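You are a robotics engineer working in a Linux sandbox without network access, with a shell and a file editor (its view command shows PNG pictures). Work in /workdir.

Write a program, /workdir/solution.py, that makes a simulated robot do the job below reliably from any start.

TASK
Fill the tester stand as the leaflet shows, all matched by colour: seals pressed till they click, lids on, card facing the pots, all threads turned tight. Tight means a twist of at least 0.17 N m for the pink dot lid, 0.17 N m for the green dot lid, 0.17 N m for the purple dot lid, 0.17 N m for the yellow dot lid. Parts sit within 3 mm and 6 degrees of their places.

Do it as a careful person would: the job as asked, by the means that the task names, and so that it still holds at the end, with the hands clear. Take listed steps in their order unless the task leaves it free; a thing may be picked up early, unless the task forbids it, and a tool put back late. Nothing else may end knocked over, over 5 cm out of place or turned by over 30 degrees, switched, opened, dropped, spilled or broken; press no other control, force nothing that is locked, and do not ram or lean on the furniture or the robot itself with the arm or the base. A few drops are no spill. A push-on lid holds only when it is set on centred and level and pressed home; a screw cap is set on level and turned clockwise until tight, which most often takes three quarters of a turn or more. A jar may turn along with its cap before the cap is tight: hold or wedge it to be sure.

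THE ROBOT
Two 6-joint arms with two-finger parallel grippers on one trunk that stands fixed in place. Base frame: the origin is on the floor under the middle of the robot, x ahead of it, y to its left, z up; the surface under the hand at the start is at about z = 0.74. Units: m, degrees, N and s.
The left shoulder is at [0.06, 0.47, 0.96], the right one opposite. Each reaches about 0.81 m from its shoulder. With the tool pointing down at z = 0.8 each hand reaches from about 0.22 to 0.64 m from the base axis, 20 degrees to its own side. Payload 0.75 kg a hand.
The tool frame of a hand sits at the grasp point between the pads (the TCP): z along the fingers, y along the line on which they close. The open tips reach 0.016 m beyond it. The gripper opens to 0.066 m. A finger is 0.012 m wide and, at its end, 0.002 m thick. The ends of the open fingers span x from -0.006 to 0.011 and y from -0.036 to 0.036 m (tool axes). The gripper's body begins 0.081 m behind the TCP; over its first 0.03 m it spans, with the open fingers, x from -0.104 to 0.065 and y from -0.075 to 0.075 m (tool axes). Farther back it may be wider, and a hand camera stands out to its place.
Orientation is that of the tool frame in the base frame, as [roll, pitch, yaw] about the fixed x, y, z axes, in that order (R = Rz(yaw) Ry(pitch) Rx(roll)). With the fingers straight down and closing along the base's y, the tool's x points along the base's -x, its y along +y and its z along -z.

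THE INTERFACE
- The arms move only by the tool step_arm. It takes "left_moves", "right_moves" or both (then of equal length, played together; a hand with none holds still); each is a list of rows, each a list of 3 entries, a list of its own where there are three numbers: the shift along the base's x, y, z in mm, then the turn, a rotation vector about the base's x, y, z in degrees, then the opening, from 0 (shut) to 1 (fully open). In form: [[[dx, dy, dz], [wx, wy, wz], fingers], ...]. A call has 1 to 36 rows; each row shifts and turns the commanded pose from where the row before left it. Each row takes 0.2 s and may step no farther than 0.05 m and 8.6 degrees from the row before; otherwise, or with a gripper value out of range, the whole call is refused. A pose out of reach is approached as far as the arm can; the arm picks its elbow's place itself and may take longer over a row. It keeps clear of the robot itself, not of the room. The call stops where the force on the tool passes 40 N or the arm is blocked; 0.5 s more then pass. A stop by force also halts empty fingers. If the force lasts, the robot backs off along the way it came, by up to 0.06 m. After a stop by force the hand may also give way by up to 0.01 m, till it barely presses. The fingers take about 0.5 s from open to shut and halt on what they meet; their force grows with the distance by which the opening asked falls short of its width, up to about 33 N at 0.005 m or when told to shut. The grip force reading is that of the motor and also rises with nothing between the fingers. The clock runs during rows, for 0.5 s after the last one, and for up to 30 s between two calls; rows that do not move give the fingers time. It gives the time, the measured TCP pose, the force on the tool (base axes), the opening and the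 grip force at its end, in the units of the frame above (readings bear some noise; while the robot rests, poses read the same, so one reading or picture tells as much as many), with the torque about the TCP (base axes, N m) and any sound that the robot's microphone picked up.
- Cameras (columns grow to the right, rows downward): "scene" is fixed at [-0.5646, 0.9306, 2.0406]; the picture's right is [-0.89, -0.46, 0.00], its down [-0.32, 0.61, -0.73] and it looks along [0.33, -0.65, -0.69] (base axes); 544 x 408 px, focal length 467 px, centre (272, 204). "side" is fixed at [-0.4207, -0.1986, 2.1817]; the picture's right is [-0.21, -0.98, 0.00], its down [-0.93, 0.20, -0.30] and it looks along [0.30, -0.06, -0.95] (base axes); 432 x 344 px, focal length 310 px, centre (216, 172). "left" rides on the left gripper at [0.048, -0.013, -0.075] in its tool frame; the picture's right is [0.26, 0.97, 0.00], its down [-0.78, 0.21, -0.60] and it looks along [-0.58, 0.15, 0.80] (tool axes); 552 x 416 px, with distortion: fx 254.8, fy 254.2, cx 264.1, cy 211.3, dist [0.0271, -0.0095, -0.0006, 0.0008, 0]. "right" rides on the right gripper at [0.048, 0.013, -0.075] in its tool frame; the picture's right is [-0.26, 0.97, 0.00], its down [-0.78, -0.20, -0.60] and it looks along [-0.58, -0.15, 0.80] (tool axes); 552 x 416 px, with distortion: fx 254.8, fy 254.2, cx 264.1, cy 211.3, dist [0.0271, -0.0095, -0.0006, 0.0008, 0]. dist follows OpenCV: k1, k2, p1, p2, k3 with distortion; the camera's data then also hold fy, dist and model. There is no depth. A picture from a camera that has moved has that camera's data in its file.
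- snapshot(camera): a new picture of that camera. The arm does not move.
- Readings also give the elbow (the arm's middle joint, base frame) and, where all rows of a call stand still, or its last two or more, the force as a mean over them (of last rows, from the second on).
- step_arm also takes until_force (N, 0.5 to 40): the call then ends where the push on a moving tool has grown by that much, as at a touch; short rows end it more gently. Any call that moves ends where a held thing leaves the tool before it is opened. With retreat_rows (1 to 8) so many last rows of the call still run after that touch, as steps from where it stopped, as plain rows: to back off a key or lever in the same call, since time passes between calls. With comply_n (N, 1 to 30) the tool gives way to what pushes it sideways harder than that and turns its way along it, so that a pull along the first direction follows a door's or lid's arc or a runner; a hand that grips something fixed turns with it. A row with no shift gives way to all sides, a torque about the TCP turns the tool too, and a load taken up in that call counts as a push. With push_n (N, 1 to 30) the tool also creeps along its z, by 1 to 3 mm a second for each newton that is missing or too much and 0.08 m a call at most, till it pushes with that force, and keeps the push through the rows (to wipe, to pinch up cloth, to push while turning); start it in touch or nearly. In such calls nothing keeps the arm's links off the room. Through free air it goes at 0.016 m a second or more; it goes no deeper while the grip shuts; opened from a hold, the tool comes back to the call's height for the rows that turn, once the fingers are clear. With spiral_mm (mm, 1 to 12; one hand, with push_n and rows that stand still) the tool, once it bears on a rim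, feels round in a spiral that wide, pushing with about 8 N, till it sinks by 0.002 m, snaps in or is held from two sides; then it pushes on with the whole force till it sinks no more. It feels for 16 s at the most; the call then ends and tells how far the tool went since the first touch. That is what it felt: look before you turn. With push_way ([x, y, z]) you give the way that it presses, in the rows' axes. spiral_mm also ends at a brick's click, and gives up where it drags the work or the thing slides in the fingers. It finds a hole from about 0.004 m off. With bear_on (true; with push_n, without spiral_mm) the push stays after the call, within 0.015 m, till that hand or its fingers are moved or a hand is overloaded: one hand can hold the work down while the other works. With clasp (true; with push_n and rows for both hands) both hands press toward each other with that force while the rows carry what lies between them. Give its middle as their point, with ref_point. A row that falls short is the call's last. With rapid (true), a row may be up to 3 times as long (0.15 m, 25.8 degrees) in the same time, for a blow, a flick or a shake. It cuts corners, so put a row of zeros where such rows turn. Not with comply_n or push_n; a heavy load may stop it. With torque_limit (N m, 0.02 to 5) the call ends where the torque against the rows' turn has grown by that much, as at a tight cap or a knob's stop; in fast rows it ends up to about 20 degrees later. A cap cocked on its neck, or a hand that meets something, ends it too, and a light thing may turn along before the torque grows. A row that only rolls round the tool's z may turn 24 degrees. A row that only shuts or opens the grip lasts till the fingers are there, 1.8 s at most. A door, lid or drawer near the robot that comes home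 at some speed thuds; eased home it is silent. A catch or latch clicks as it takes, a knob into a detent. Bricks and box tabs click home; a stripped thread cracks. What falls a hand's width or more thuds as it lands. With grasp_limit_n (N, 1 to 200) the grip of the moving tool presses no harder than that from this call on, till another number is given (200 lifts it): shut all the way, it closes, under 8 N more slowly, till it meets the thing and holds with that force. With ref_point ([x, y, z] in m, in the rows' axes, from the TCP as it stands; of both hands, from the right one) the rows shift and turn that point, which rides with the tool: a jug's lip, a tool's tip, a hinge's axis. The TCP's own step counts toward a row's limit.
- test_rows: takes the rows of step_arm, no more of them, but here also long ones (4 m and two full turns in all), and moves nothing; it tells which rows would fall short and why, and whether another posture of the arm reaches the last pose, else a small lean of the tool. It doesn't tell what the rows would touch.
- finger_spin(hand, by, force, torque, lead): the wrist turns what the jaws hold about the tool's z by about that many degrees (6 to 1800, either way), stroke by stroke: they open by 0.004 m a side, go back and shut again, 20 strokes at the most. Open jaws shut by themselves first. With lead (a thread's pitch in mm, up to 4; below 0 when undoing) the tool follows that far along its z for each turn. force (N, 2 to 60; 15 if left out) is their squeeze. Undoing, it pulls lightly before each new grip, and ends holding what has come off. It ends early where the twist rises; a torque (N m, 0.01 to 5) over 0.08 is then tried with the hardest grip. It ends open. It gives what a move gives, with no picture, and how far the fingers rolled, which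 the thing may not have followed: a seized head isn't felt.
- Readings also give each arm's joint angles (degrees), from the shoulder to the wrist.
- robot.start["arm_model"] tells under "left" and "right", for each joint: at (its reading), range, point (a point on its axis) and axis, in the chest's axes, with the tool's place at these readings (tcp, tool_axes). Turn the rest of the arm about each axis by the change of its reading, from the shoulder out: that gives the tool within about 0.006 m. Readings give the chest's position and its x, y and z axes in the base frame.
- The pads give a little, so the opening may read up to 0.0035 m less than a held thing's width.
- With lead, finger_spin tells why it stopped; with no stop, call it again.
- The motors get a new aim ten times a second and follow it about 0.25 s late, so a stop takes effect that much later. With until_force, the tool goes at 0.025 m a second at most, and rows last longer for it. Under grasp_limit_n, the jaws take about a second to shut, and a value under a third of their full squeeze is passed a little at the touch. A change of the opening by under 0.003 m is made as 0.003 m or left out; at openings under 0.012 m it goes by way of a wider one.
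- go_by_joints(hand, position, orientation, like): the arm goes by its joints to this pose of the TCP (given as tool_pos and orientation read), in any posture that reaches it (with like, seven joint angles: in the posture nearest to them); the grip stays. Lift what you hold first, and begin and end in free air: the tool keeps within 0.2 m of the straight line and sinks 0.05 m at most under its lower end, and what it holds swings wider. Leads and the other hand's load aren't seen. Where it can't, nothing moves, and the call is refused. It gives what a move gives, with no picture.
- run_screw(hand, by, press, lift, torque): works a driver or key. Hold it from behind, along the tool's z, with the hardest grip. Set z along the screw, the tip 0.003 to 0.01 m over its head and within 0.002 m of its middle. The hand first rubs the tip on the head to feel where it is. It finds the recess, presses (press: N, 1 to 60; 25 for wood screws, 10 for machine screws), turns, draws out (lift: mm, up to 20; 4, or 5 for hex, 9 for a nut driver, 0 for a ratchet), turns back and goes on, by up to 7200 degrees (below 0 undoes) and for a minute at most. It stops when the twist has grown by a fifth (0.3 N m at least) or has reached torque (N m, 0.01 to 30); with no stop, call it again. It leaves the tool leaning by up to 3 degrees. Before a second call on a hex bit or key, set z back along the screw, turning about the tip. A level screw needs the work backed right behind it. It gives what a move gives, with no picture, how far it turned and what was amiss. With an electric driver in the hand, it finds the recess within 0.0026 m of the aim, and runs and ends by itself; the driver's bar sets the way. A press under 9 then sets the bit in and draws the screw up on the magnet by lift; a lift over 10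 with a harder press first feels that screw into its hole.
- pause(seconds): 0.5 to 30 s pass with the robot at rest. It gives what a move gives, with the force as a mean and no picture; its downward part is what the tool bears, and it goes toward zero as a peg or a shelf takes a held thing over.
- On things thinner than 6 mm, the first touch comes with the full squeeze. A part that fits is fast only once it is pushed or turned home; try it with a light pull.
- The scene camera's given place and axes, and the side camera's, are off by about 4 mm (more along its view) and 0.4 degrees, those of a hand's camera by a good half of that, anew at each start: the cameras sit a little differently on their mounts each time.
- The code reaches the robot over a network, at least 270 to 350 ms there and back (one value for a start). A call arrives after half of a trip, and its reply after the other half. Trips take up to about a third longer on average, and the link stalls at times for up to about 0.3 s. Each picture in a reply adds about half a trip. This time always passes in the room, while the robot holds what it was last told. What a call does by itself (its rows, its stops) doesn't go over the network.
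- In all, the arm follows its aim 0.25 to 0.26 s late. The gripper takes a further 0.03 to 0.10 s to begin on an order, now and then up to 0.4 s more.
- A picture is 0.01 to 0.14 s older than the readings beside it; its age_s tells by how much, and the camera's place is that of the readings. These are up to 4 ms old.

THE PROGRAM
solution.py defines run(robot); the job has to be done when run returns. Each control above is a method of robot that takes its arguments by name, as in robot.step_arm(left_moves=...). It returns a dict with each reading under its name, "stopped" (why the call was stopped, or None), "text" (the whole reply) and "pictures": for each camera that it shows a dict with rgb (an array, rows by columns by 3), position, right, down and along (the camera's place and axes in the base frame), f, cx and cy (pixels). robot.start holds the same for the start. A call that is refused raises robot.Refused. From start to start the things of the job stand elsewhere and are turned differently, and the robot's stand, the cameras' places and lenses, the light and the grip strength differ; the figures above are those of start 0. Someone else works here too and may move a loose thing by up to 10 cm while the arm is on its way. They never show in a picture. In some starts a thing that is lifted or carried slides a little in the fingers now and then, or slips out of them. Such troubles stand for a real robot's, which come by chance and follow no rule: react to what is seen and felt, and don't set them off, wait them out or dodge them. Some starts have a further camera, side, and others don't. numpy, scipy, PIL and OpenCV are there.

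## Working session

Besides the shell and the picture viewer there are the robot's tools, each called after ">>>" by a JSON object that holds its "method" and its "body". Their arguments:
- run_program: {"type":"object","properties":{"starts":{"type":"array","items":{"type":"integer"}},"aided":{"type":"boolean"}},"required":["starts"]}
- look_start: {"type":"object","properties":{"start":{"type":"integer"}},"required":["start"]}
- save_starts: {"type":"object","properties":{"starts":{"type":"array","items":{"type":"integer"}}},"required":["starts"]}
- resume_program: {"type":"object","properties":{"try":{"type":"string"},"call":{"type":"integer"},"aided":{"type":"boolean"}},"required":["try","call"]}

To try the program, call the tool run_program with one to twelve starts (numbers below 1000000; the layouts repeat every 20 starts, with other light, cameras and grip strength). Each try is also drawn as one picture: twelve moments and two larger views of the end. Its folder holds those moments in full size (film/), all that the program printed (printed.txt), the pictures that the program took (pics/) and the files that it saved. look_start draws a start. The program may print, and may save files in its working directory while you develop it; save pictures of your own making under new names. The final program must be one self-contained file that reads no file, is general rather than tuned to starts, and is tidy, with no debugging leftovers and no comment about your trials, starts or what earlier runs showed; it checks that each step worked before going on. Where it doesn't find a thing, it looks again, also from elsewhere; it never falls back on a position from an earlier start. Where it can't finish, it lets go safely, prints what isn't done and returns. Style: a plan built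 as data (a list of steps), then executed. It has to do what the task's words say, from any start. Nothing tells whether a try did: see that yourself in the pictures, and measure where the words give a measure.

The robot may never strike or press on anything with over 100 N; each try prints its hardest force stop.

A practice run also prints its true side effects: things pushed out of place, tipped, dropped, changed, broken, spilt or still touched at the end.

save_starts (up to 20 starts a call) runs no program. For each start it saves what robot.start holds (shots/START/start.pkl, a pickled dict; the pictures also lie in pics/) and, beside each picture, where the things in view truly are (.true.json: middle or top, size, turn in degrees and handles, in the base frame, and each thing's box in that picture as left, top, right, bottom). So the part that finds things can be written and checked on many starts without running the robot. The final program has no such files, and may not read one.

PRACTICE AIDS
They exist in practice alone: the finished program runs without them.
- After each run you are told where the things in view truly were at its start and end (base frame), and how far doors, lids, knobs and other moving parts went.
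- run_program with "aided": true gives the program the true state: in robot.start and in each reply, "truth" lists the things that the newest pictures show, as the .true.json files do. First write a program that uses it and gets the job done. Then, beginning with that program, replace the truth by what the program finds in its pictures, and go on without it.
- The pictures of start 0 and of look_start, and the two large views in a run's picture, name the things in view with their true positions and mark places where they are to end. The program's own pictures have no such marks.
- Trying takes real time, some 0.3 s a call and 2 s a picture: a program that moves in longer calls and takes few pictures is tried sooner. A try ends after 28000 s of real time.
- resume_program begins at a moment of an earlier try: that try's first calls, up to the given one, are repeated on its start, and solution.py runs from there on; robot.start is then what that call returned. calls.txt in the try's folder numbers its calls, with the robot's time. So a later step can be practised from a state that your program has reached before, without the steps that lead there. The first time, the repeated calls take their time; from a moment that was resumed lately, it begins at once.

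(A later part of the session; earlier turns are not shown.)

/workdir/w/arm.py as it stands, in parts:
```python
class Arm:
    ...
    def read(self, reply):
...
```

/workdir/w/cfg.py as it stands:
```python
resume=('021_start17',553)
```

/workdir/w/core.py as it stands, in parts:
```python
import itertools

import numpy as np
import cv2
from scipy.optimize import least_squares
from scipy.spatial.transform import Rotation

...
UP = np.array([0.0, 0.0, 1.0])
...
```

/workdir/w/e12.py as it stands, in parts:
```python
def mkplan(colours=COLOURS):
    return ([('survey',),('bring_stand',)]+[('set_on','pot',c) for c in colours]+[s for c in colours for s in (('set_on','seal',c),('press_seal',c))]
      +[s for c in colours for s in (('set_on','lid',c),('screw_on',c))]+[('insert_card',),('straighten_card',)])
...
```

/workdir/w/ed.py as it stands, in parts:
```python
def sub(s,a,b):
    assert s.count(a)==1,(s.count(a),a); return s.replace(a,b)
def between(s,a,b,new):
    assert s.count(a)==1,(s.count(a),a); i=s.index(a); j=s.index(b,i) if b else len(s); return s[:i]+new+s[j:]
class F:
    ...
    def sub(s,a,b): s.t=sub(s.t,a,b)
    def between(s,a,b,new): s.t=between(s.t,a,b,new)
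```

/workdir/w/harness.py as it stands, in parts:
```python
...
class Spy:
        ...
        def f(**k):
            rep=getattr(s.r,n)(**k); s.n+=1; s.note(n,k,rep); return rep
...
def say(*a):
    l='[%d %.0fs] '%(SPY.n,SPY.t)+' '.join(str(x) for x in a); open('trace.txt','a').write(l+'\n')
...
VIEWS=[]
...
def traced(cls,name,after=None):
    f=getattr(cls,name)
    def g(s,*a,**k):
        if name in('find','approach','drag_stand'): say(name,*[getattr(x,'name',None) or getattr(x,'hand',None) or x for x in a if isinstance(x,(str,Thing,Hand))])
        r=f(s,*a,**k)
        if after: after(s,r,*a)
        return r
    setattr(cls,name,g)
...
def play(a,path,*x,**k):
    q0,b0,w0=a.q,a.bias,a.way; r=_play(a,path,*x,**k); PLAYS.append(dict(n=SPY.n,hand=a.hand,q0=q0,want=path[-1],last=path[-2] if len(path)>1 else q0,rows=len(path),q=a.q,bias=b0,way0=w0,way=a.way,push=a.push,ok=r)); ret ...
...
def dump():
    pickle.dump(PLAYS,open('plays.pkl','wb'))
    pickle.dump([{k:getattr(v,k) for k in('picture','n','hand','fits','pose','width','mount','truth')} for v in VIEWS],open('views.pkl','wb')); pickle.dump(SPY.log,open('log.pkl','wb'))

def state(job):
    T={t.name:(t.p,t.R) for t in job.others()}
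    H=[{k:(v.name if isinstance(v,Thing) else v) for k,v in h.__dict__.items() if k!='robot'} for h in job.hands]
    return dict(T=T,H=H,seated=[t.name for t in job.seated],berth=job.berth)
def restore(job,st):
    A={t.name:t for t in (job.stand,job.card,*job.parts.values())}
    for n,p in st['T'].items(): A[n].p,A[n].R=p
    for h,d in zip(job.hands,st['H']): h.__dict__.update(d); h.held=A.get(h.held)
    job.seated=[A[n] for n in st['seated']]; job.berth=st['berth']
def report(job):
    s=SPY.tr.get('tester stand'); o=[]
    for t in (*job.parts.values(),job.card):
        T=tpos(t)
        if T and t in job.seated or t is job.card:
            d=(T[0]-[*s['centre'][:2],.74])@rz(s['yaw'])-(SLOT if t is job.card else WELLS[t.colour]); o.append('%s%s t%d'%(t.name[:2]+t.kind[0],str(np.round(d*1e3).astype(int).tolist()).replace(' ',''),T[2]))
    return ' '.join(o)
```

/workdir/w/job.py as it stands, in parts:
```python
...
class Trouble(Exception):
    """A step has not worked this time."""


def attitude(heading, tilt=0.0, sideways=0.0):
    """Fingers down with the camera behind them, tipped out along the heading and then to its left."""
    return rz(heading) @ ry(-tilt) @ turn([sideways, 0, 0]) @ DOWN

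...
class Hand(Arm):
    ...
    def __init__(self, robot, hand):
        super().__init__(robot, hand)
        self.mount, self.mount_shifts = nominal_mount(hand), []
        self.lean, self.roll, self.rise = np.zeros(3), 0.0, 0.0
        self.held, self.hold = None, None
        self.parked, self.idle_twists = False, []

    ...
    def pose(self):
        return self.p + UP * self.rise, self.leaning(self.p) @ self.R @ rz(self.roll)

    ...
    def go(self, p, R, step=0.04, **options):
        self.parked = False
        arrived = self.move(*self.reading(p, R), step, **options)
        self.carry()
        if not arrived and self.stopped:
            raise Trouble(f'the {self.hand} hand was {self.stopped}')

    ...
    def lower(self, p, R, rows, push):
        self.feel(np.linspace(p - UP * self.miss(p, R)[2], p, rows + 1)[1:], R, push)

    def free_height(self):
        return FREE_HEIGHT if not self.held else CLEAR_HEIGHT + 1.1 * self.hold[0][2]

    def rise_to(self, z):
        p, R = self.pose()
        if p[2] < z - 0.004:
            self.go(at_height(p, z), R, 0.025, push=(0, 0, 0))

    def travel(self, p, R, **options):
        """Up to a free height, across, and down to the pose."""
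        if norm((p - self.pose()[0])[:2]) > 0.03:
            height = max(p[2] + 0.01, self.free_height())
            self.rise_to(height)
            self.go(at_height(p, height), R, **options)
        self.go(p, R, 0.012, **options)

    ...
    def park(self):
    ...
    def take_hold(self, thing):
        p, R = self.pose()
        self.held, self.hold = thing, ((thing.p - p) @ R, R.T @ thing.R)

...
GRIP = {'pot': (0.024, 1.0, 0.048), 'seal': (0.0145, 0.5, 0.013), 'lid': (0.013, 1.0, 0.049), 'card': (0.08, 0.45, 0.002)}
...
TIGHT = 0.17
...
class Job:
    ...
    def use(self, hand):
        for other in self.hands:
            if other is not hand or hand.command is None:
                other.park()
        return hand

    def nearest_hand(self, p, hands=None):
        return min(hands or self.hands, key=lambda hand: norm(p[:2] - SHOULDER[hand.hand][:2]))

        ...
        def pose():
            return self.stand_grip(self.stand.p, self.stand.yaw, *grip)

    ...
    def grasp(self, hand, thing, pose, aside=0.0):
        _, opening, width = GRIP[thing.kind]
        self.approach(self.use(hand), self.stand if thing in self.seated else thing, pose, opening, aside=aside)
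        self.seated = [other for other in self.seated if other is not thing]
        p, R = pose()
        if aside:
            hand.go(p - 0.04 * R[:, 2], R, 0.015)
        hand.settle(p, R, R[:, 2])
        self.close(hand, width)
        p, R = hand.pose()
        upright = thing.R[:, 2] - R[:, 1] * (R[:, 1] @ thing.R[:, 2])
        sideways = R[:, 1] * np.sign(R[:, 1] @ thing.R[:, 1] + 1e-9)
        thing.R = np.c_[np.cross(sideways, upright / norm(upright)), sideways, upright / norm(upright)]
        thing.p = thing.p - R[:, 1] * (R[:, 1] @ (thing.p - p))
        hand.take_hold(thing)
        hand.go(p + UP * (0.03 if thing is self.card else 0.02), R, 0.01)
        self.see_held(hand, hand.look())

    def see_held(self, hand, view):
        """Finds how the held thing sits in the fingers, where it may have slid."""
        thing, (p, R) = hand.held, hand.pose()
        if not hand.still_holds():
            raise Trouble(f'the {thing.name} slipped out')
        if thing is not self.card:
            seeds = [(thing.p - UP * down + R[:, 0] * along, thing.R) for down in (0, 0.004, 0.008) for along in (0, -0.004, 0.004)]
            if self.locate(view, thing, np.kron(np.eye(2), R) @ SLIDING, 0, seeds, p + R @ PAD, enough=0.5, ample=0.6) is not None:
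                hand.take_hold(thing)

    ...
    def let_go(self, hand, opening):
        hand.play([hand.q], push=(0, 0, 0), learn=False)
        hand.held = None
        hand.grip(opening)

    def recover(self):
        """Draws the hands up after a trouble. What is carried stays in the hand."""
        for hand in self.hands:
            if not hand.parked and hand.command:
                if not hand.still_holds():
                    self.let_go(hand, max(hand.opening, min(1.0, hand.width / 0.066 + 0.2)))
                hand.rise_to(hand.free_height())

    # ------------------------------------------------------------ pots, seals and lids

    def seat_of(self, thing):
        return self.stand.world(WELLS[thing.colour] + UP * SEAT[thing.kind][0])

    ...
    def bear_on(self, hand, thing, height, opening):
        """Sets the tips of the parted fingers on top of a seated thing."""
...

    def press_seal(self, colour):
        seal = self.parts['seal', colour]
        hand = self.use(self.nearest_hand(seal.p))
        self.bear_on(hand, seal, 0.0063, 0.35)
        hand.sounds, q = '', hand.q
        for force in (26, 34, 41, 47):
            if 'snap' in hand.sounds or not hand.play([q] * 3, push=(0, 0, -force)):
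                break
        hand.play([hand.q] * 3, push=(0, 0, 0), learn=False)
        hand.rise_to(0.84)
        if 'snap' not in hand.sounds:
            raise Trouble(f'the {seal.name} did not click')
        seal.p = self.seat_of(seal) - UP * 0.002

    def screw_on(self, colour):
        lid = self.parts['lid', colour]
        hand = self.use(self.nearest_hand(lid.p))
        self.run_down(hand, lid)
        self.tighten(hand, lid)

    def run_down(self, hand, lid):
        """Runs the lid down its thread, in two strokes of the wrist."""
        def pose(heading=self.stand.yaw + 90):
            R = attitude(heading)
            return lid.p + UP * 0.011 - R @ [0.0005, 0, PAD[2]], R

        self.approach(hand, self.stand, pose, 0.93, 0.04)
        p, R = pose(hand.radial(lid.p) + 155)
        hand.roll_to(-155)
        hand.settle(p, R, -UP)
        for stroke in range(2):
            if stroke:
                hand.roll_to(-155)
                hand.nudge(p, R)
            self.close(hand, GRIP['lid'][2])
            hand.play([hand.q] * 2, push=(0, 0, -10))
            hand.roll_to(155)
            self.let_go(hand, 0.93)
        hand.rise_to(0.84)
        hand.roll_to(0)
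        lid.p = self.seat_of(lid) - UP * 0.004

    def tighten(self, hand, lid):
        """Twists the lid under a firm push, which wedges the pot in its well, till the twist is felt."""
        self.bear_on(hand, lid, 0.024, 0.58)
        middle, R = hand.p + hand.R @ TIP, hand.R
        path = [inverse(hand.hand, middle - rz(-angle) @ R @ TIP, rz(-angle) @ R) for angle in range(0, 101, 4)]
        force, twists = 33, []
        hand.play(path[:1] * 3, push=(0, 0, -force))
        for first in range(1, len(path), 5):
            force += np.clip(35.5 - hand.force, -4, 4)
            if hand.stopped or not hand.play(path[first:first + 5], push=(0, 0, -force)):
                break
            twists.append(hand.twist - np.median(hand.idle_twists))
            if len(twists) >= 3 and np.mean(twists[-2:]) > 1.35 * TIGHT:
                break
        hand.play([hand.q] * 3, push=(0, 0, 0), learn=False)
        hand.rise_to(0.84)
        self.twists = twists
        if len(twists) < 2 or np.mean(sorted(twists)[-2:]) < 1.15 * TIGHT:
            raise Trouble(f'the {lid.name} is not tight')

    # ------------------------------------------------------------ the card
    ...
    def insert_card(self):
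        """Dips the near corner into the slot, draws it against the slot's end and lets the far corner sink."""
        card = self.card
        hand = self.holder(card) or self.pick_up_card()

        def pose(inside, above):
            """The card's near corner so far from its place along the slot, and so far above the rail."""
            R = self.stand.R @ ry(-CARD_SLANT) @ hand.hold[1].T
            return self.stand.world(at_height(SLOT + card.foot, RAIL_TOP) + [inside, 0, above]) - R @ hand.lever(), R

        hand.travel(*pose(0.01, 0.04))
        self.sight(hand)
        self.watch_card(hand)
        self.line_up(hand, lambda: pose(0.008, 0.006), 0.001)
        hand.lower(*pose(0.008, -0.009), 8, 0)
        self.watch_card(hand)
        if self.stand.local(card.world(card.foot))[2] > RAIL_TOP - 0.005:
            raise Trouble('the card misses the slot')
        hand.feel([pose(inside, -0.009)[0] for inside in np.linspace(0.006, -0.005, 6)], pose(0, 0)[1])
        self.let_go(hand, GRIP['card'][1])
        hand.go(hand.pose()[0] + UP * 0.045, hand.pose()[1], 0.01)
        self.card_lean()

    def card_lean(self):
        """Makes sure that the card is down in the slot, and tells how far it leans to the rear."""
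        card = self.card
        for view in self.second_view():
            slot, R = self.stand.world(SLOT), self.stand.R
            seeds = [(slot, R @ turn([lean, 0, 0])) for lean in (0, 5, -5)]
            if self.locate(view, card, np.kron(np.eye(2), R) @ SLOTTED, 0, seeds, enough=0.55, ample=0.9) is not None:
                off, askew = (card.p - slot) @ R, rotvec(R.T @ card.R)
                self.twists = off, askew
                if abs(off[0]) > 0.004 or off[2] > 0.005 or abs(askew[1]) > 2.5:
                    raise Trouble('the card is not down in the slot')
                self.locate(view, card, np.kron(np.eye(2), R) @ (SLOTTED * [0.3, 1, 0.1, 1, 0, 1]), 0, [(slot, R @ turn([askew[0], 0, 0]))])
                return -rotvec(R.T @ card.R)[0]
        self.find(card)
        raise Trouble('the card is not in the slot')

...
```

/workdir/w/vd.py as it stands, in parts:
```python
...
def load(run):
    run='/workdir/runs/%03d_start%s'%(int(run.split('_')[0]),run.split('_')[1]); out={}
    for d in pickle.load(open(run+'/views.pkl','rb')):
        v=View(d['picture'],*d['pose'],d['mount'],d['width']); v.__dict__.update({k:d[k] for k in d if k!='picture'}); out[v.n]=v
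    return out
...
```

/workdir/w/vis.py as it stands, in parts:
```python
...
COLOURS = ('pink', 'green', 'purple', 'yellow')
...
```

```bash
cd /workdir/w && cat vis.py harness.py e12.py
```

```text
# ---------------------------------------------------------------- the things

TABLE, TRAY_FLOOR = 0.74, 0.744
COLOURS = ('pink', 'green', 'purple', 'yellow')
MATERIALS = COLOURS + ('wood', 'grey', 'dark', 'black', 'ground', 'vague')
WOOD, GREY, DARK, _, GROUND, VAGUE = range(len(COLOURS), len(MATERIALS))
CHROMA = np.array([[1, -1, 0], [1, 1, -2]]) / np.sqrt([[2], [6]])
HUES = np.array([[0.45, 0.17], [-0.42, 0.03], [0.18, -0.33], [0.2, 0.9],
                 [0.16, 0.4], [0.02, 0.05], [0.2, 0.35], [0.1, 0.2], [0.06, 0.17], [0, 0]])
BRIGHTNESS = np.array([0, 0, 0, 0, 0, 0, -0.45, -1.0, 0, 0])

DECK, WELL_FLOOR, RAIL_TOP, FILM = 0.0198, 0.0123, 0.0283, 1e-5
WELLS = {colour: np.array([(k - 1.5) * 0.074, -0.0074, WELL_FLOOR]) for k, colour in enumerate(COLOURS)}
SLOT, TAG_Y = np.array([0.0, 0.047, WELL_FLOOR]), -0.0445


class Solid:
    """An upright cylinder (a radius) or box (two half sizes). A hollow one is cut out of those listed before it."""

    def __init__(self, material, size, low, high, at=(0, 0), hollow=False):
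        self.material, self.hollow = MATERIALS.index(material), hollow
        self.radius = size if np.isscalar(size) else None
        self.centre = np.array([at[0], at[1], (low + high) / 2])
        self.half = np.r_[np.broadcast_to(size, 2), (high - low) / 2]

    def span(self, eye, rays):
        """How far along each ray it enters and leaves."""
        eye = eye - self.centre
        with np.errstate(all='ignore'):
            a, b = (-self.half - eye) / rays, (self.half - eye) / rays
            near, far = np.minimum(a, b).max(1), np.maximum(a, b).min(1)
            if self.radius:
                square, linear = (rays[:, :2] ** 2).sum(1), rays[:, :2] @ eye[:2]
                root = np.sqrt(linear ** 2 - square * (eye[:2] @ eye[:2] - self.radius ** 2))
                near, far = np.maximum(near, (-linear - root) / square), np.minimum(far, (-linear + root) / square)
        return near, far

    def outline(self, eye):
        """Pairs of neighbouring points along its edges, as seen from the eye."""
        if self.radius:
            def rim(degrees, z):
                return np.c_[self.radius * np.cos(np.radians(degrees)), self.radius * np.sin(np.radians(degrees)), z + 0 * degrees]
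            towards = eye - self.centre
            side = np.degrees(np.arccos(min(self.radius / (norm(towards[:2]) + 1e-9), 1)))
            ring = np.arange(0, 360, 6.0)
            pairs = [np.stack([rim(ring, z), rim(ring + 0.1, z)], 1) for z in (-self.half[2], self.half[2])]
            lines = [(rim(np.array([bearing(towards) + s]), 0)[0], 2) for s in (-side, side)]
        else:
            pairs = []
            lines = [(np.roll([0, a, b], axis) * self.half, axis) for axis in range(3) for a in (-1, 1) for b in (-1, 1)]
        for middle, axis in lines:
            count = int(min(self.half[axis] / 0.001, 20 + self.half[axis] / 0.006))
            steps = (2 * np.arange(count) + 1.0 - count) / max(count, 1) * self.half[axis]
            pairs.append(middle + (steps[:, None] + [0, 1e-4])[..., None] * np.eye(3)[axis])
        return np.concatenate(pairs) + self.centre

    def distance(self, points):
        d = np.abs(points - self.centre)
        d = np.c_[norm(d[:, :2], axis=1) - self.radius, d[:, 2] - self.half[2]] if self.radius else d - self.half
        return norm(np.maximum(d, 0), axis=1) + np.minimum(d.max(1), 0)


def solids_of(kind, colour):
    """The shape of a thing, above the middle of its underside."""
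    if kind == 'pot':
        return [Solid(colour, 0.0241, 0.013, 0.03), Solid(colour, 0.0212, 0.03, 0.042), Solid('vague', 0.0241, 0, 0.013),
                Solid(colour, 0.0188, 0.03, 0.042 + FILM, hollow=True), Solid('grey', 0.0188, 0.03, 0.0328)]
    if kind == 'seal':
        return [Solid(colour, 0.0209, 0.0047, 0.0063), Solid(colour, 0.0065, 0.0063, 0.016)]
    if kind == 'lid':
        return [Solid('grey', 0.0247, 0, 0.024), Solid(colour, 0.0168, 0.024, 0.024 + FILM)]
    if kind == 'card':
        return [Solid('dark', (0.075, 0.001), 0.012, 0.1), Solid('vague', (0.075, 0.001), 0, 0.012),
                Solid('black', (0.075, FILM), 0.08, 0.1, (0, -0.001)), Solid('wood', (0.075, 0.001), 0.1, 0.1 + FILM)]
    solids = [Solid('wood', (0.15, 0.055), 0, DECK), Solid('dark', (0.15, 0.008), DECK, RAIL_TOP, SLOT)]
    for tag, well in WELLS.items():
        solids += [Solid(tag, (0.018, 0.006), DECK, DECK + FILM, (well[0], TAG_Y)),
                   Solid('dark', 0.025, WELL_FLOOR - FILM, DECK + FILM, well, hollow=True),
                   Solid('wood', 0.0251, WELL_FLOOR - 0.001, WELL_FLOOR, well)]
    return solids


class Thing:
    def __init__(self, kind, colour=None):
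        self.kind, self.colour, self.solids = kind, colour, solids_of(kind, colour)
        self.name = f'{colour} {kind}' if colour else kind
        self.p, self.R = None, np.eye(3)
        self.foot = np.array([-0.075 * (kind == 'card'), 0, 0])

    def local(self, points):
        return (points - self.p) @ self.R

    def world(self, points):
        return np.asarray(points) @ self.R.T + self.p

    @property
    def yaw(self):
        return bearing(self.R[:, 0])


def displace(things, shift, spin, pivot):
    for thing in things:
        thing.p, thing.R = spin @ (thing.p - pivot) + pivot + shift, spin @ thing.R


def materials_seen(things, eye, rays):
    """The material that each ray meets first; table or tray where it meets nothing."""
    nearest, seen = np.full(len(rays), np.inf), np.full(len(rays), GROUND)
    for thing in things:
        origin, ways = thing.local(eye), rays @ thing.R
        depth, material = np.full(len(rays), np.inf), seen.copy()
        for solid in thing.solids:
            near, far = solid.span(origin, ways)
            hit = (near <= depth) & (depth < far) if solid.hollow else (0 < near) & (near < far) & (near < depth)
            depth[hit], material[hit] = (far if solid.hollow else near)[hit], solid.material
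        seen, nearest = np.where(depth < nearest, material, seen), np.minimum(depth, nearest)
    return seen


def contrast(a, b):
    """The step in log colour from material a to b: in hue beside a colour, in brightness beside a dark part."""
    coloured = np.minimum(a, b) < WOOD
    steps = np.where(coloured[:, None], (HUES[b] - HUES[a]) @ CHROMA, (BRIGHTNESS[b] - BRIGHTNESS[a])[:, None])
    return steps * (np.maximum(a, b) < VAGUE)[:, None]


# ---------------------------------------------------------------- the hand cameras

def nominal_mount(hand):
    side = -1 if hand == 'left' else 1
    right, along = np.array([-side * 0.2561, 0.9666, 0]), np.array([-0.5769, -side * 0.1528, 0.8024])
    return np.array([0.048, side * 0.013, -0.075]), Rotation.from_matrix(np.c_[right, np.cross(along, right), along]).as_matrix()


def finger_edges(width):
    """Pairs of points on the fingers' outlines (tool axes), so ordered that the finger lies to their right in a picture."""
    pairs = []
    for s in (-1, 1):
        for a, b, count in (([0.01295, 0.01241, -0.00613], [0.00842, 0.00329, 0.01587], 14), ([0.0069, 0, 0.01587], [0.0004, 0, 0.01587], 8),
                            ([-0.00106, 0, 0.01587], [-0.01547, 0.00397, -0.02413], 16)):
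            t = (np.arange(count)[:, None] + 0.5) / count + [0, -s * 1e-3]
            pairs.append((a + t[..., None] * np.subtract(b, a) + [0, width / 2, 0]) * [1, s, 1])
    return np.concatenate(pairs)


class View:
    """A hand camera's picture, with the place of the camera and the part that the fingers hide."""

    def __init__(self, picture, p, R, mount, width):
        self.picture = picture
        self.rgb = cv2.GaussianBlur(picture['rgb'].astype(np.float32), (0, 0), 0.8) + 12
        self.log = np.log(cv2.GaussianBlur(self.rgb, (0, 0), 1.0))
        self.K = np.array([[picture['f'], 0, picture['cx']], [0, picture['fy'], picture['cy']], [0, 0, 1]])
        self.eye, self.axes = p + R @ mount[0], R @ mount[1]
        self.clear = np.ones(self.rgb.shape[:2], np.float32)
        finger = np.array([[0.0088, -0.0002, 0.0162], [-0.0013, -0.0002, 0.0162], [0.0088, 0.0036, 0.0162],
                           [0.025, 0.038, -0.046], [-0.034, 0.002, -0.075], [-0.02, 0.07, -0.075]])
        for s in (-1, 1) if width is not None else ():
            corners = self.pixels((finger + [0, width / 2, 0]) * [1, s, 1] @ R.T + p)
            cv2.fillConvexPoly(self.clear, cv2.convexHull(corners.astype(np.int32)), 0)
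        self.clear = cv2.erode(self.clear, np.ones((5, 5)), borderValue=0)

    def pixels(self, points):
        c = (points - self.eye) @ self.axes
        x, y = (c[..., k] / np.maximum(c[..., 2], 0.002) for k in (0, 1))
        k1, k2, p1, p2, k3 = self.picture['dist']
        r2 = np.minimum(x * x + y * y, 3)
        scale = 1 + r2 * (k1 + r2 * (k2 + r2 * k3))
        bent = np.stack([x * scale + 2 * p1 * x * y + p2 * (r2 + 2 * x * x), y * scale + p1 * (r2 + 2 * y * y) + 2 * p2 * x * y], -1)
        return np.clip(bent * self.K.diagonal()[:2] + self.K[:2, 2], -2e4, 2e4)

    def on_plane(self, pixel, z):
        ray = self.axes @ np.r_[cv2.undistortPoints(np.float64([[pixel]]), self.K, np.float64(self.picture['dist']))[0, 0], 1]
        return self.eye + ray * (z - self.eye[2]) / min(ray[2], -0.05)

    @staticmethod
    def sample(image, pixels):
        return cv2.remap(image, pixels.astype(np.float32), None, cv2.INTER_LINEAR)

    def normals(self, pairs):
        tangent = np.diff(self.pixels(pairs), axis=1)[:, 0]
        return tangent[:, ::-1] * [-1, 1] / (norm(tangent, axis=1, keepdims=True) + 1e-12)

    def edges(self, body, others):
        """Points on the body's edges that should show in the picture, their normals there and the colour step across them."""
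        pairs = np.concatenate([thing.world(solid.outline(thing.local(self.eye))) for thing in body for solid in thing.solids])
        pairs = pairs[self.sample(self.clear, self.pixels(pairs[:, :1]))[:, 0] > 0.99] if len(pairs) else pairs
        rays = pairs[:, 0] - self.eye
        across = np.cross(rays, pairs[:, 1] - pairs[:, 0])
        across *= (norm(rays, axis=1) / (norm(across, axis=1) + 1e-15) / self.K[0, 0])[:, None]
        seen = materials_seen(body + others, self.eye, np.concatenate([rays + across * k for k in (-1.5, -0.1, 0.1, 1.5)])).reshape(4, -1)
        steps = contrast(seen[1], seen[2])
        keep = (seen[0] == seen[1]) & (seen[2] == seen[3]) & steps.any(1)
        return pairs[keep, 0], self.normals(pairs[keep]), steps[keep]

    def search(self, points, normals, steps, reach):
        """Where each edge is met along its normal, and how strongly: 1 is the expected step."""
        along = np.arange(-reach - 2, reach + 2.1, 0.5)
        pixels = self.pixels(points)
        lines = pixels[:, None] + along[:, None] * normals[:, None]
        profile = self.sample(self.rgb, lines)
        profile = (profile / (profile.mean(1, keepdims=True) + 1e-6) * (steps / (steps ** 2).sum(1, keepdims=True))[:, None]).sum(2)
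        clear = self.sample(self.clear, lines) > 0.99
        slope = 1.6 * (profile[:, 4:] - profile[:, :-4]) * (clear[:, 4:] & clear[:, :-4])
        before, peak, after, along = slope[:, :-2], slope[:, 1:-1], slope[:, 2:], along[3:-3]
        peaks = np.maximum(peak, 0) * (peak >= before) * (peak > after)
        best = np.arange(len(points)), (np.sqrt(peaks) * np.exp(-0.5 * (along / reach) ** 2)).argmax(1)
        offset = along[best[1]] + np.clip(0.25 * (before - after)[best] / np.minimum((before - 2 * peak + after)[best], -1e-9), -0.5, 0.5)
        return pixels + offset[:, None] * normals, peaks[best]

    def slide(self, points, normals, steps, shifts):
        """The one of the shifts at which the edges fit the picture best."""
        some = slice(None, None, len(points) // 160 + 1)
        pixels, score = self.pixels(points[some] + shifts[:, None]), 0
        sides = [pixels + k * normals[some] for k in (-3, 3)]
        score = ((self.sample(self.log, sides[1]) - self.sample(self.log, sides[0])) * steps[some]).sum(2) / (steps[some] ** 2).sum(1)
        score = np.clip(score, -0.3, 0.6) * (self.sample(self.clear, sides[0]) * self.sample(self.clear, sides[1]) > 0.99)
        return shifts[score.sum(1).argmax()]

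    def fit(self, model, pivot, freedom, reaches=(7, 4, 3, 3)):
        """Fits a rigid motion about the pivot to the edges that model(shift, spin) gives.

        The columns of freedom are the likely motions (m, degrees). Returns the motion and the share of edges found.
        """
        x, support = np.zeros(freedom.shape[1]), 0.0
        for reach in reaches:
            motion = freedom @ x
            points, normals, steps = model(motion[:3], turn(motion[3:]))
            if len(points) < 12:
                return motion, 0.0
            found, strength = self.search(points, normals, steps, reach)
            pixels = self.pixels(points)
            miss = ((found - pixels) * normals).sum(1)
            slopes = np.array([((self.pixels(points + 1e-3 * (f[:3] + np.cross(np.radians(f[3:]), points - pivot))) - pixels) * normals).sum(1)
                               for f in freedom.T]).T / 1e-3
            change, tolerance = np.zeros_like(x), np.clip(0.001 * self.K[0, 0] / norm(points - self.eye, axis=1), 1.3, 2.2)
            for k in range(8):
                weight = np.clip(2.5 * strength - 0.25, 0, 1) / (1 + ((miss - slopes @ change) / np.maximum(reach * 0.8 ** k, tolerance)) ** 2) ** 2 / 4
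                change = np.linalg.solve(slopes.T @ (slopes * weight[:, None]) + np.eye(len(x)), slopes.T @ (weight * miss) - x)
            x += change
            met = (strength > 0.2) & (np.abs(miss - slopes @ change) < tolerance)
            by_hue = steps.sum(1) ** 2 < 1e-6
            support = min(met[group].sum() / max(group.sum(), 45) for group in (by_hue, ~by_hue) if group.mean() > 0.25)
        return freedom @ x, support

    def match(self, body, others, pivot, freedom, within=0.0):
        """Moves the body to where the picture shows it, searching so far over the table first. Returns as fit does."""
        if within:
            edges = self.edges(body, others)
            if len(edges[0]) < 12:
                return np.zeros(6), 0.0
            step = max(0.009 * norm(edges[0].mean(0) - self.eye), within / 20)
            grid = np.arange(-(within // step), within // step + 1) * step
            displace(body, self.slide(*edges, np.array([[x, y, 0] for x in grid for y in grid])), np.eye(3), pivot)
        start = [(thing.p, thing.R) for thing in body]

        def model(shift, spin):
            for thing, pose in zip(body, start):
                thing.p, thing.R = pose
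            displace(body, shift, spin, pivot)
            return self.edges(body, others)

        motion, support = self.fit(model, pivot, freedom)
        model(motion[:3], turn(motion[3:]))
        return motion, support

    def rings(self, centre, *radii):
        """The log colours along level circles, as far as all of them are in sight."""
        circle = np.array([rz(angle)[0] for angle in range(0, 360, 15)])
        pixels = self.pixels(centre + np.multiply.outer(radii, circle))
        return self.sample(self.log, pixels)[:, (self.sample(self.clear, pixels) > 0.99).all(0)]

    def shows_lid(self, lid):
        """Whether the coloured dot has a bright ring round it."""
        ring, dot = self.rings(lid.world(UP * 0.024), 0.0205, 0.012).mean(2)
        return (ring - dot > -0.08).sum() > len(ring) / 2

    def shows_seal(self, seal):
        """Whether the seal's colour covers the soap in the pot."""
        hue = HUES[MATERIALS.index(seal.colour)] - HUES[GREY]
        strength = (self.rings(seal.world(UP * 0.005), 0.008, 0.012, 0.016) @ CHROMA.T - HUES[GREY]) @ hue / (hue @ hue)
        return (strength > 0.45).sum() > 0.85 * max(strength.size, 36)

    def labels(self):
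        """The nearest material by hue for each pixel, or -1 where it is hidden or too dark to tell."""
        label = norm((self.log @ CHROMA.T)[:, :, None] - HUES[:DARK], axis=3).argmin(2)
        return np.where((self.clear > 0) & (self.rgb.max(2) > 45), label, -1)

    def blobs(self, colour, z, least, most):
        """The middles of the patches of that colour whose size on the plane at z lies between the given widths."""
        _, _, boxes, _ = cv2.connectedComponentsWithStats(np.uint8(self.labels() == MATERIALS.index(colour)))
        middles = []
        for left, top, wide, high, area in boxes[1:]:
            middle = self.on_plane((left + wide / 2 - 0.5, top + high / 2 - 0.5), z)
            if area > 15 and least < max(wide, high) * ((middle - self.eye) @ self.axes[:, 2]) / self.K[0, 0] < most:
                middles.append(middle)
        return middles


# ======== dev harness
import pickle, time, traceback, os
np.set_printoptions(precision=4, suppress=True, linewidth=200)
class Spy:
    def __init__(s,r): s.r=r; s.start=r.start; s.tr={}; s.n=0; s.t=0; s.Refused=r.Refused; s.log=[]; s.note('start',{},r.start)
    def note(s,n,k,rep):
        s.t=rep.get('time_s',s.t); s.log.append((n,{a:b for a,b in k.items() if not a.endswith('moves')},{a:b for a,b in rep.items() if a not in('pictures','text')}))
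        for t in rep.get('truth',[]): s.tr[t['name']]=t
        if n not in('snapshot','start'):
            for l in rep['text'].split('\n'):
                if l and not l.startswith(('left','right','time_s','chest','stops so far')): say('  >>',l[:200])
    def __getattr__(s,n):
        def f(**k):
            rep=getattr(s.r,n)(**k); s.n+=1; s.note(n,k,rep); return rep
        return f
LOG=[]; SPY=None
def say(*a):
    l='[%d %.0fs] '%(SPY.n,SPY.t)+' '.join(str(x) for x in a); open('trace.txt','a').write(l+'\n')
def tname(t): return {'stand':'tester stand','card':'header card'}.get(t.kind) or t.name.replace(' lid',' dot lid')
HT={'pot':.042,'seal':.016,'lid':.024,'card':.1,'stand':.028}
def tpos(t):
    r=SPY.tr.get(tname(t)); return r and (np.array(r['centre'])-[0,0,HT[t.kind]/2],r['yaw'],r['tilt'])
def mm(v): return str(np.round(np.asarray(v)*1e3,1).tolist()).replace(' ','')
VIEWS=[]
_look=Hand.look
def look(h):
    v=_look(h); v.n=SPY.n; v.hand=h.hand; v.fits=[]; v.pose=h.pose(); v.width=h.width; v.mount=h.mount; v.truth=dict(SPY.tr); VIEWS.append(v); return v
Hand.look=look
_match=View.match
def match(v,*a,**k):
    r=_match(v,*a,**k); v.sup.append(round(float(r[1]),2)); return r
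View.match=match
_locate=Job.locate
def locate(j,v,t,*a,**k):
    v.sup=[]; before=t.p; st={o.name:(o.p,o.R) for o in j.others()}; eye=(v.eye,v.axes); r=_locate(j,v,t,*a,**k); T=tpos(t)
    v.fits.append((t.name,st,{o.name:(o.p,o.R) for o in j.others()},[o.name for o in j.body(t)],eye))
    say(' ',v.hand[0],'see',t.name,v.sup[:8],'NO' if r is None else 'd%s tilt%.1f'%(mm(t.p-before) if before is not None else '',np.degrees(np.arccos(min(1,t.R[2,2]))))+(' err%s'%mm(t.p-T[0]) if T else '')+(' yaw%.1f'%wrap(t.yaw-T[1]) if T and t.kind in('stand','card') else ''))
    return r
Job.locate=locate
def traced(cls,name,after=None):
    f=getattr(cls,name)
    def g(s,*a,**k):
        if name in('find','approach','drag_stand'): say(name,*[getattr(x,'name',None) or getattr(x,'hand',None) or x for x in a if isinstance(x,(str,Thing,Hand))])
        r=f(s,*a,**k)
        if after: after(s,r,*a)
        return r
    setattr(cls,name,g)
def errs(h): return '%s lean%s roll%.1f rise%.1f'%(h.hand,h.lean.round(1),h.roll,h.rise*1e3)
traced(Job,'find'); traced(Job,'find_roll',lambda s,r,h:say(errs(h),mm(h.mount_shifts))); traced(Job,'drag_stand',lambda s,r:say('stand',s.stand.p,round(s.stand.yaw),'true',tpos(s.stand)))
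traced(Job,'approach',lambda s,r,h,*a:say('  q',h.q.round(0),errs(h)))
traced(Hand,'settle',lambda h,r,p,R,w:say('  settled off',mm(h.pose()[0]-p)))
traced(Job,'bear_on',lambda s,r,h,t,height,o:say('  contact %.1f'%(1e3*(h.pose()[0]+h.pose()[1]@TIP-t.p)[2]-1e3*height)))
traced(Job,'sits',lambda s,r,h,v,t:say('  sits',r))
traced(Job,'see_held',lambda s,r,h,v:say('  held',mm(h.hold[0]),'w',h.width))
traced(Job,'let_go',lambda s,r,h,o:say('  z %.4f'%h.pose()[0][2]))
_t=Job.tighten
def tighten(j,h,l):
    try: _t(j,h,l)
    finally: say('  twists',np.round(getattr(j,'twists',[]),2),'idle',np.round(h.idle_twists,2))
Job.tighten=tighten
traced(Job,'card_lean',lambda s,r:say('  card',mm(s.twists[0]),s.twists[1].round(1),'lean %.1f'%r,'true',report(s).split('cac')[1]))
PLAYS=[]; _play=Arm.play
def play(a,path,*x,**k):
    q0,b0,w0=a.q,a.bias,a.way; r=_play(a,path,*x,**k); PLAYS.append(dict(n=SPY.n,hand=a.hand,q0=q0,want=path[-1],last=path[-2] if len(path)>1 else q0,rows=len(path),q=a.q,bias=b0,way0=w0,way=a.way,push=a.push,ok=r)); return r
Arm.play=play

_ft=Job.free_table
def ft(j,g):
    r=_ft(j,g); j.free=r; return r
Job.free_table=ft
def cb(j,r):
    im=cv2.resize(np.uint8(j.free)*200,None,fx=2,fy=2,interpolation=cv2.INTER_NEAREST); u=lambda x,y:(int((y+.36)/.002),int((x-.16)/.002))
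    cv2.rectangle(im,u(r[0]-.055,r[1]-.15),u(r[0]+.055,r[1]+.15),100); cv2.imwrite('free.png',im[::-1,::-1]); say('berth',r)
traced(Job,'choose_berth',cb)
def dump():
    pickle.dump(PLAYS,open('plays.pkl','wb'))
    pickle.dump([{k:getattr(v,k) for k in('picture','n','hand','fits','pose','width','mount','truth')} for v in VIEWS],open('views.pkl','wb')); pickle.dump(SPY.log,open('log.pkl','wb'))

def state(job):
    T={t.name:(t.p,t.R) for t in job.others()}
    H=[{k:(v.name if isinstance(v,Thing) else v) for k,v in h.__dict__.items() if k!='robot'} for h in job.hands]
    return dict(T=T,H=H,seated=[t.name for t in job.seated],berth=job.berth)
def restore(job,st):
    A={t.name:t for t in (job.stand,job.card,*job.parts.values())}
    for n,p in st['T'].items(): A[n].p,A[n].R=p
    for h,d in zip(job.hands,st['H']): h.__dict__.update(d); h.held=A.get(h.held)
    job.seated=[A[n] for n in st['seated']]; job.berth=st['berth']
def report(job):
    s=SPY.tr.get('tester stand'); o=[]
    for t in (*job.parts.values(),job.card):
        T=tpos(t)
        if T and t in job.seated or t is job.card:
            d=(T[0]-[*s['centre'][:2],.74])@rz(s['yaw'])-(SLOT if t is job.card else WELLS[t.colour]); o.append('%s%s t%d'%(t.name[:2]+t.kind[0],str(np.round(d*1e3).astype(int).tolist()).replace(' ',''),T[2]))
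    return ' '.join(o)
def mkplan(colours=COLOURS):
    return ([('survey',),('bring_stand',)]+[('set_on','pot',c) for c in colours]+[s for c in colours for s in (('set_on','seal',c),('press_seal',c))]
      +[s for c in colours for s in (('set_on','lid',c),('screw_on',c))]+[('insert_card',),('straighten_card',)])
def run(robot):
    global SPY
    SPY=Spy(robot); job=Job(SPY); cfg={}; exec(open('/workdir/w/cfg.py').read(),cfg); first=0
    if cfg.get('resume') and robot.start['time_s']>1:
        run_,call=cfg['resume']; first,st=pickle.load(open(f'/workdir/runs/{run_}/states.pkl','rb'))[call]; restore(job,st); first=cfg.get('first',first); SPY.n=call; SPY.log=SPY.log*(call+1)
    states={}
    try:
        for k,step in list(enumerate(mkplan(cfg.get('colours',COLOURS))))[first:cfg.get('stop')]:
            states[SPY.n]=(k,state(job)); say('=====',k,*step)
            for attempt in range(4):
                try: getattr(job,step[0])(*step[1:]); break
                except Trouble as t:
                    say('TROUBLE',t); print(step,t)
                    job.recover()
            else: break
    except Exception: say(traceback.format_exc()); print(traceback.format_exc()[-200:])
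    pickle.dump(states,open('states.pkl','wb')); dump(); say(report(job)) if SPY.tr else 0; print(SPY.n,report(job) if SPY.tr else '')
```

```bash
cd /workdir/w && echo "" > cfg.py && cat ed.py && cat e12.py | head -3 && grep -n "z 0\.\|contact\|=====" ../runs/021_start17/trace.txt | sed -n 30,75p; ls ../runs | tail -8; du -sh ../runs; df -h /workdir | tail -1
```

```text
def sub(s,a,b):
    assert s.count(a)==1,(s.count(a),a); return s.replace(a,b)
def between(s,a,b,new):
    assert s.count(a)==1,(s.count(a),a); i=s.index(a); j=s.index(b,i) if b else len(s); return s[:i]+new+s[j:]
class F:
    def __init__(s,n): s.n=n; s.t=open(n).read()
    def __enter__(s): return s
    def __exit__(s,e,*a):
        if e is None: open(s.n,'w').write(s.t)
    def sub(s,a,b): s.t=sub(s.t,a,b)
    def between(s,a,b,new): s.t=between(s.t,a,b,new)
def mkplan(colours=COLOURS):
    return ([('survey',),('bring_stand',)]+[('set_on','pot',c) for c in colours]+[s for c in colours for s in (('set_on','seal',c),('press_seal',c))]
      +[s for c in colours for s in (('set_on','lid',c),('screw_on',c))]+[('insert_card',),('straighten_card',)])
243:[323 472s] ===== 15 screw_on pink
248:[337 500s]   z 0.8061
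249:[344 516s]   z 0.8021
254:[352 528s]   contact -0.7
257:[360 542s] ===== 16 set_on lid green
270:[384 582s]   z 0.8112
274:[386 583s] ===== 17 screw_on green
279:[400 612s]   z 0.8014
280:[407 628s]   z 0.7953
285:[415 641s]   contact -0.1
287:[422 653s] ===== 18 set_on lid purple
310:[456 705s]   z 0.8093
314:[458 706s] ===== 19 screw_on purple
319:[472 734s]   z 0.8013
320:[479 750s]   z 0.7929
325:[487 763s]   contact -0.3
327:[493 773s] ===== 20 set_on lid yellow
346:[519 809s]   z 0.8119
350:[521 811s] ===== 21 screw_on yellow
355:[532 831s]   z 0.8068
356:[539 847s]   z 0.8031
361:[547 859s]   contact -0.3
363:[553 869s] ===== 22 insert_card
020_start7
021_start1
021_start10
021_start17
021_start7
022_start17
023_start17
024_start17
1.4G	../runs
/dev/vda        252G  2.8G   79G   4% /
```

```bash
cd /workdir/w && cp job.py job_v3.py && cat > /tmp/e.py <<'EOF'
from ed import *
with F('job.py') as f:
    f.sub('''    """A step has not worked this time."""
''','''    """A step has not worked this time."""


class Misplaced(Trouble):
    """A step cannot work before the step ahead of it is done again."""
''')
    f.sub('''        self.held, self.hold = None, None
''','''        self.held, self.hold, self.source = None, None, None
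''')
    f.sub('''        hand.take_hold(thing)
        hand.go(p + UP * (0.03''','''        hand.take_hold(thing)
        hand.source = p, R
        hand.go(p + UP * (0.03''')
    f.sub('''            seeds = [(thing.p - UP * down + R[:, 0] * along, thing.R) for down in (0, 0.004, 0.008) for along in (0, -0.004, 0.004)]''',
          '''            seeds = [(thing.p - UP * down + R[:, 0] * along, thing.R) for down in (0, 0.004, 0.008, 0.012) for along in (0, -0.004, 0.004)]''')
    f.sub('''                hand.rise_to(hand.free_height())

    # ------------------------------------------------------------ pots''','''                with suppress(Trouble):
                    hand.rise_to(hand.free_height())

    def withdraw(self):
        """Puts back what is still held, and takes both hands clear."""
        for hand in self.hands:
            if hand.held:
                (p, R), opening = hand.source, GRIP[hand.held.kind][1]
                with suppress(Trouble):
                    self.use(hand).travel(p + UP * 0.012, R)
                    hand.lower(p, R, 4, 2)
                self.let_go(hand, opening)
            with suppress(Trouble):
                hand.park()

    # ------------------------------------------------------------ pots''')
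    f.between('''    def press_seal(self, colour):''','''    def run_down(''','''    def press_seal(self, colour):
        seal = self.parts['seal', colour]
        hand = self.use(self.nearest_hand(seal.p))
        if not any(self.snaps(hand, seal) for _ in range(2)):
            raise Misplaced(f'the {seal.name} did not click')
        seal.p = self.seat_of(seal) - UP * 0.002

    def snaps(self, hand, seal):
        """Presses harder and harder till the click is heard."""
        self.bear_on(hand, seal, 0.0063, 0.35)
        hand.sounds, q = '', hand.q
        for force in (26, 34, 41, 47):
            if 'snap' in hand.sounds or not hand.play([q] * 3, push=(0, 0, -force)):
                break
        hand.play([hand.q] * 3, push=(0, 0, 0), learn=False)
        hand.rise_to(0.84)
        return 'snap' in hand.sounds

    def screw_on(self, colour):
        lid = self.parts['lid', colour]
        hand = self.use(self.nearest_hand(lid.p))
        for _ in range(2):
            self.run_down(hand, lid)
            if self.tightens(hand, lid) or self.tightens(hand, lid):
                return
        raise Misplaced(f'the {lid.name} is not tight')

''')
    f.sub('''    def tighten(self, hand, lid):''','''    def tightens(self, hand, lid):''')
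    f.sub('''        if len(twists) < 2 or np.mean(sorted(twists)[-2:]) < 1.15 * TIGHT:
            raise Trouble(f'the {lid.name} is not tight')
''','''        return len(twists) >= 2 and np.mean(sorted(twists)[-2:]) > 1.15 * TIGHT
''')
    f.sub('''raise Trouble('the card is not down in the slot')''','''raise Misplaced('the card is not down in the slot')''')
    f.sub('''raise Trouble('the card is not in the slot')''','''raise Misplaced('the card is not in the slot')''')
    f.sub('''        hand.go(hand.pose()[0] + UP * 0.045, hand.pose()[1], 0.01)
        self.card_lean()

''','''        hand.go(hand.pose()[0] + UP * 0.045, hand.pose()[1], 0.01)

''')
with F('core.py') as f:
    f.sub('import itertools\n','import itertools\nfrom collections import Counter\nfrom contextlib import suppress\n')
    f.sub('from scipy.optimize import least_squares\n','')
with F('harness.py') as f:
    f.sub('''v.truth=dict(SPY.tr); VIEWS.append(v); return v''','''v.truth=dict(SPY.tr); VIEWS.append({k:getattr(v,k) for k in('picture','n','hand','fits','pose','width','mount','truth')}); return v''')
    f.sub('''pickle.dump([{k:getattr(v,k) for k in('picture','n','hand','fits','pose','width','mount','truth')} for v in VIEWS],''','pickle.dump(VIEWS,')
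    f.between('_t=Job.tighten','traced(Job,\'card_lean\'','''traced(Job,'tightens',lambda j,r,h,l:say('  twists',r,np.round(j.twists,2),'idle %.2f'%np.median(h.idle_twists)))
traced(Job,'snaps',lambda j,r,h,l:say('  snaps',r))
''')
open('e12.py','w').write('''def mkplan(colours=COLOURS):
    return ([('survey',),('bring_stand',)]+[('set_on','pot',c) for c in colours]+[s for c in colours for s in (('set_on','seal',c),('press_seal',c))]
      +[s for c in colours for s in (('set_on','lid',c),('screw_on',c))]+[('insert_card',),('straighten_card',)])
def run(robot):
    global SPY
    SPY=Spy(robot); job=Job(SPY); cfg={}; exec(open('/workdir/w/cfg.py').read(),cfg); k=0
    if cfg.get('resume') and robot.start['time_s']>1:
        run_,call=cfg['resume']; k,st=pickle.load(open(f'/workdir/runs/{run_}/states.pkl','rb'))[call]; restore(job,st); k=cfg.get('first',k); SPY.n=call; SPY.log=SPY.log*(call+1)
    states={}; plan=mkplan(cfg.get('colours',COLOURS))[:cfg.get('stop')]; failures=Counter()
    if 'hook' in cfg: cfg['hook'](globals(),job)
    try:
        while k<len(plan) and max(failures.values(),default=0)<6:
            step=plan[k]; states[SPY.n]=(k,state(job)); say('=====',k,*step)
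            try: getattr(job,step[0])(*step[1:]); k+=1
            except Trouble as t:
                say('TROUBLE',t); print(k,t); failures[k]+=1
                job.recover(); k-=isinstance(t,Misplaced)
        job.withdraw()
        if k<len(plan): print('NOT DONE',plan[k])
    except Exception: say(traceback.format_exc()); print(traceback.format_exc()[-200:])
    pickle.dump(states,open('states.pkl','wb')); dump(); say(report(job)) if SPY.tr else 0; print(SPY.n,report(job) if SPY.tr else '')
''')
EOF
cp /tmp/e.py ./_e.py && python _e.py && grep -n least_squares *.py | head -3; sh mk.sh; cat vd.py tw.py
```

```text
_e.py:80:    f.sub('from scipy.optimize import least_squares\n','')
ba.py:25:        s=least_squares(f,np.zeros(6),loss='cauchy',f_scale=max(.5,W/4),max_nfev=6); R,t=apply(R,t,s.x)
devfit.py:55:            s=least_squares(f,np.zeros(6),loss='cauchy',f_scale=max(.5,W/4),max_nfev=5); R,t=apply(R,t,s.x)
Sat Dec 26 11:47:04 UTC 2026
# offline helpers
import sys,pickle,time
exec(open('/workdir/w/core.py').read()); exec(open('/workdir/w/vis.py').read())
from truth import truth
np.set_printoptions(precision=4, suppress=True, linewidth=200)
def rpy(v): return Rotation.from_euler('xyz',v,degrees=True).as_matrix()
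def camR(p): return Rotation.from_matrix(np.c_[p['right'],p['down'],p['along']]).as_matrix()
def views(run):
    L=pickle.load(open(f'/workdir/runs/{run}/log.pkl','rb')); out=[]; last={}; T={}
    for i,(tag,c,r) in enumerate(L):
        last.update({k:v for k,v in r.items() if k!='pictures'})
        for t in r.get('truth',[]): T[t['name']]=t
        for h,p in r.get('pictures',{}).items():
            if h in('left','right') and h+'_tool_pos' in last: out.append((h,p,dict(last),dict(T),i))
    return out
H={'pot':.042,'seal':.016,'lid':.024,'card':.1,'stand':.028}
def things(T):
    out={}
    for n,t in T.items():
        w=n.split(); k=w[-1]
        if k not in H: continue
        th=Thing(k,w[0] if w[0] in COLOURS else None); th.p=np.array(t['centre'],float)-[0,0,H[k]/2]; th.R=rz(t['yaw'])
        if k=='card': th.R=th.R@turn([-t['tilt'],0,0]); th.p=np.array(t['centre'],float)-th.R[:,2]*.05
        out[th.name]=th
    return out
def calibrate(pic,h,w):
    t,R=nominal_mount(h); v=View(pic,np.zeros(3),np.eye(3),(t,R),None); pairs=finger_edges(w)
    n=v.normals(pairs); st=np.full((len(pairs),3),-.6); g=np.arange(-7,7.1,1)*1e-3
    s=v.slide(pairs[:,0],n,st,np.array([[x,y,z] for x in g for y in g for z in g[::2]]))
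    m,sup=v.fit(lambda sh,sp:(pairs[:,0]+s+sh,n,st),np.zeros(3),np.eye(6)[:,:3]*.003)
    return -(s+m[:3]),sup
def overlay(v,body,others,S=2,mask=True):
    im=cv2.resize(np.ascontiguousarray(v.picture['rgb'][:,:,::-1]),None,fx=S,fy=S,interpolation=cv2.INTER_CUBIC)
    if mask:
        for c in cv2.findContours(np.uint8(v.clear>0),cv2.RETR_LIST,cv2.CHAIN_APPROX_SIMPLE)[0]: cv2.polylines(im,[(c*S).astype(np.int32)],True,(255,255,0),1)
    P,n,st=v.edges(body,others)
    if len(P):
        f,s=v.search(P,n,st,2); px=v.pixels(P); ok=(s>.2)&(norm(f-px,axis=1)<1.3)
        for q,o in zip(px,ok): cv2.circle(im,tuple(((q+.5)*S*16-8).round().astype(int).tolist()),14,(255,0,0) if o else (0,0,255),-1,cv2.LINE_AA,4)
    return im
def sheet(ims,cols,out='/workdir/w/a.png'):
    ims=list(ims)
    while len(ims)%cols: ims.append(np.zeros_like(ims[0]))
    cv2.imwrite(out,np.vstack([np.hstack(ims[i:i+cols]) for i in range(0,len(ims),cols)]))
import glob
def load(run):
    run='/workdir/runs/%03d_start%s'%(int(run.split('_')[0]),run.split('_')[1]); out={}
    for d in pickle.load(open(run+'/views.pkl','rb')):
        v=View(d['picture'],*d['pose'],d['mount'],d['width']); v.__dict__.update({k:d[k] for k in d if k!='picture'}); out[v.n]=v
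    return out
def mk(name,pose):
    w=name.split(); t=Thing(w[-1],w[0] if len(w)>1 else None); t.p,t.R=pose; return t
def show(v,S=1,mask=False):
    if not v.fits: im=cv2.resize(np.ascontiguousarray(v.picture['rgb'][:,:,::-1]),None,fx=S,fy=S)
    else:
        name,st,en,body,eye=v.fits[-1]; v.eye,v.axes=eye; names={n for f in v.fits for n in f[3]}; T={n:mk(n,p) for n,p in en.items()}
        im=overlay(v,[T[n] for n in names if n in T] or list(T.values())[:1],[t for n,t in T.items() if n not in names],S,mask)
    cv2.putText(im,f'{v.n}{v.hand[0]}',(4,16),0,.6,(0,255,255),2); return im
import pickle,sys,numpy as np,re
# per lid: relative yaw history during screw_on
for run in sys.argv[1:]:
    d='/workdir/runs/%03d_start%s'%(int(run.split('_')[0]),run.split('_')[1]); L=pickle.load(open(d+'/log.pkl','rb')); T=open(d+'/trace.txt').read().split('\n')
    col=None; last=0
    for l in T:
        m=re.match(r'\[(\d+) ',l); n=int(m.group(1)) if m else 0
        if '=====' in l: col=l.split()[-1]; first=n
        if 'contact' in l: c=n; con=l.split()[-1]
        if 'twists' in l:
            def rel(i):
                for j in range(i,0,-1):
                    t={t['name']:t for t in L[j][2].get('truth',[])}
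                    if col+' dot lid' in t and col+' pot' in t: return t[col+' pot']['yaw']-t[col+' dot lid']['yaw'],t[col+' pot']['yaw'],t[col+' dot lid']['yaw']
            w=lambda a:int((a+180)%360-180)
            h='left' if 'left_moves' in str(L[c]) else None
            r0=rel(first)[0]; rc=rel(c)
            hand=max(('left','right'),key=lambda h:np.linalg.norm(L[c+1][2][h+'_wrist_force']))
            print(run,col[:3],hand[0],'con',con,'rundown',w(rc[0]-r0-513),'| rel',[w(rel(i)[0]-r0-513) for i in range(c+1,n+1)],'pot',[w(rc[1]-rel(i)[1]) for i in range(c+1,n-1)],'F',[int(np.linalg.norm(L[i][2][hand+'_wrist_force'])) for i in range(c+1,n-1)],l.split('twists')[1].split('idle')[0].replace('0.','.'))
```

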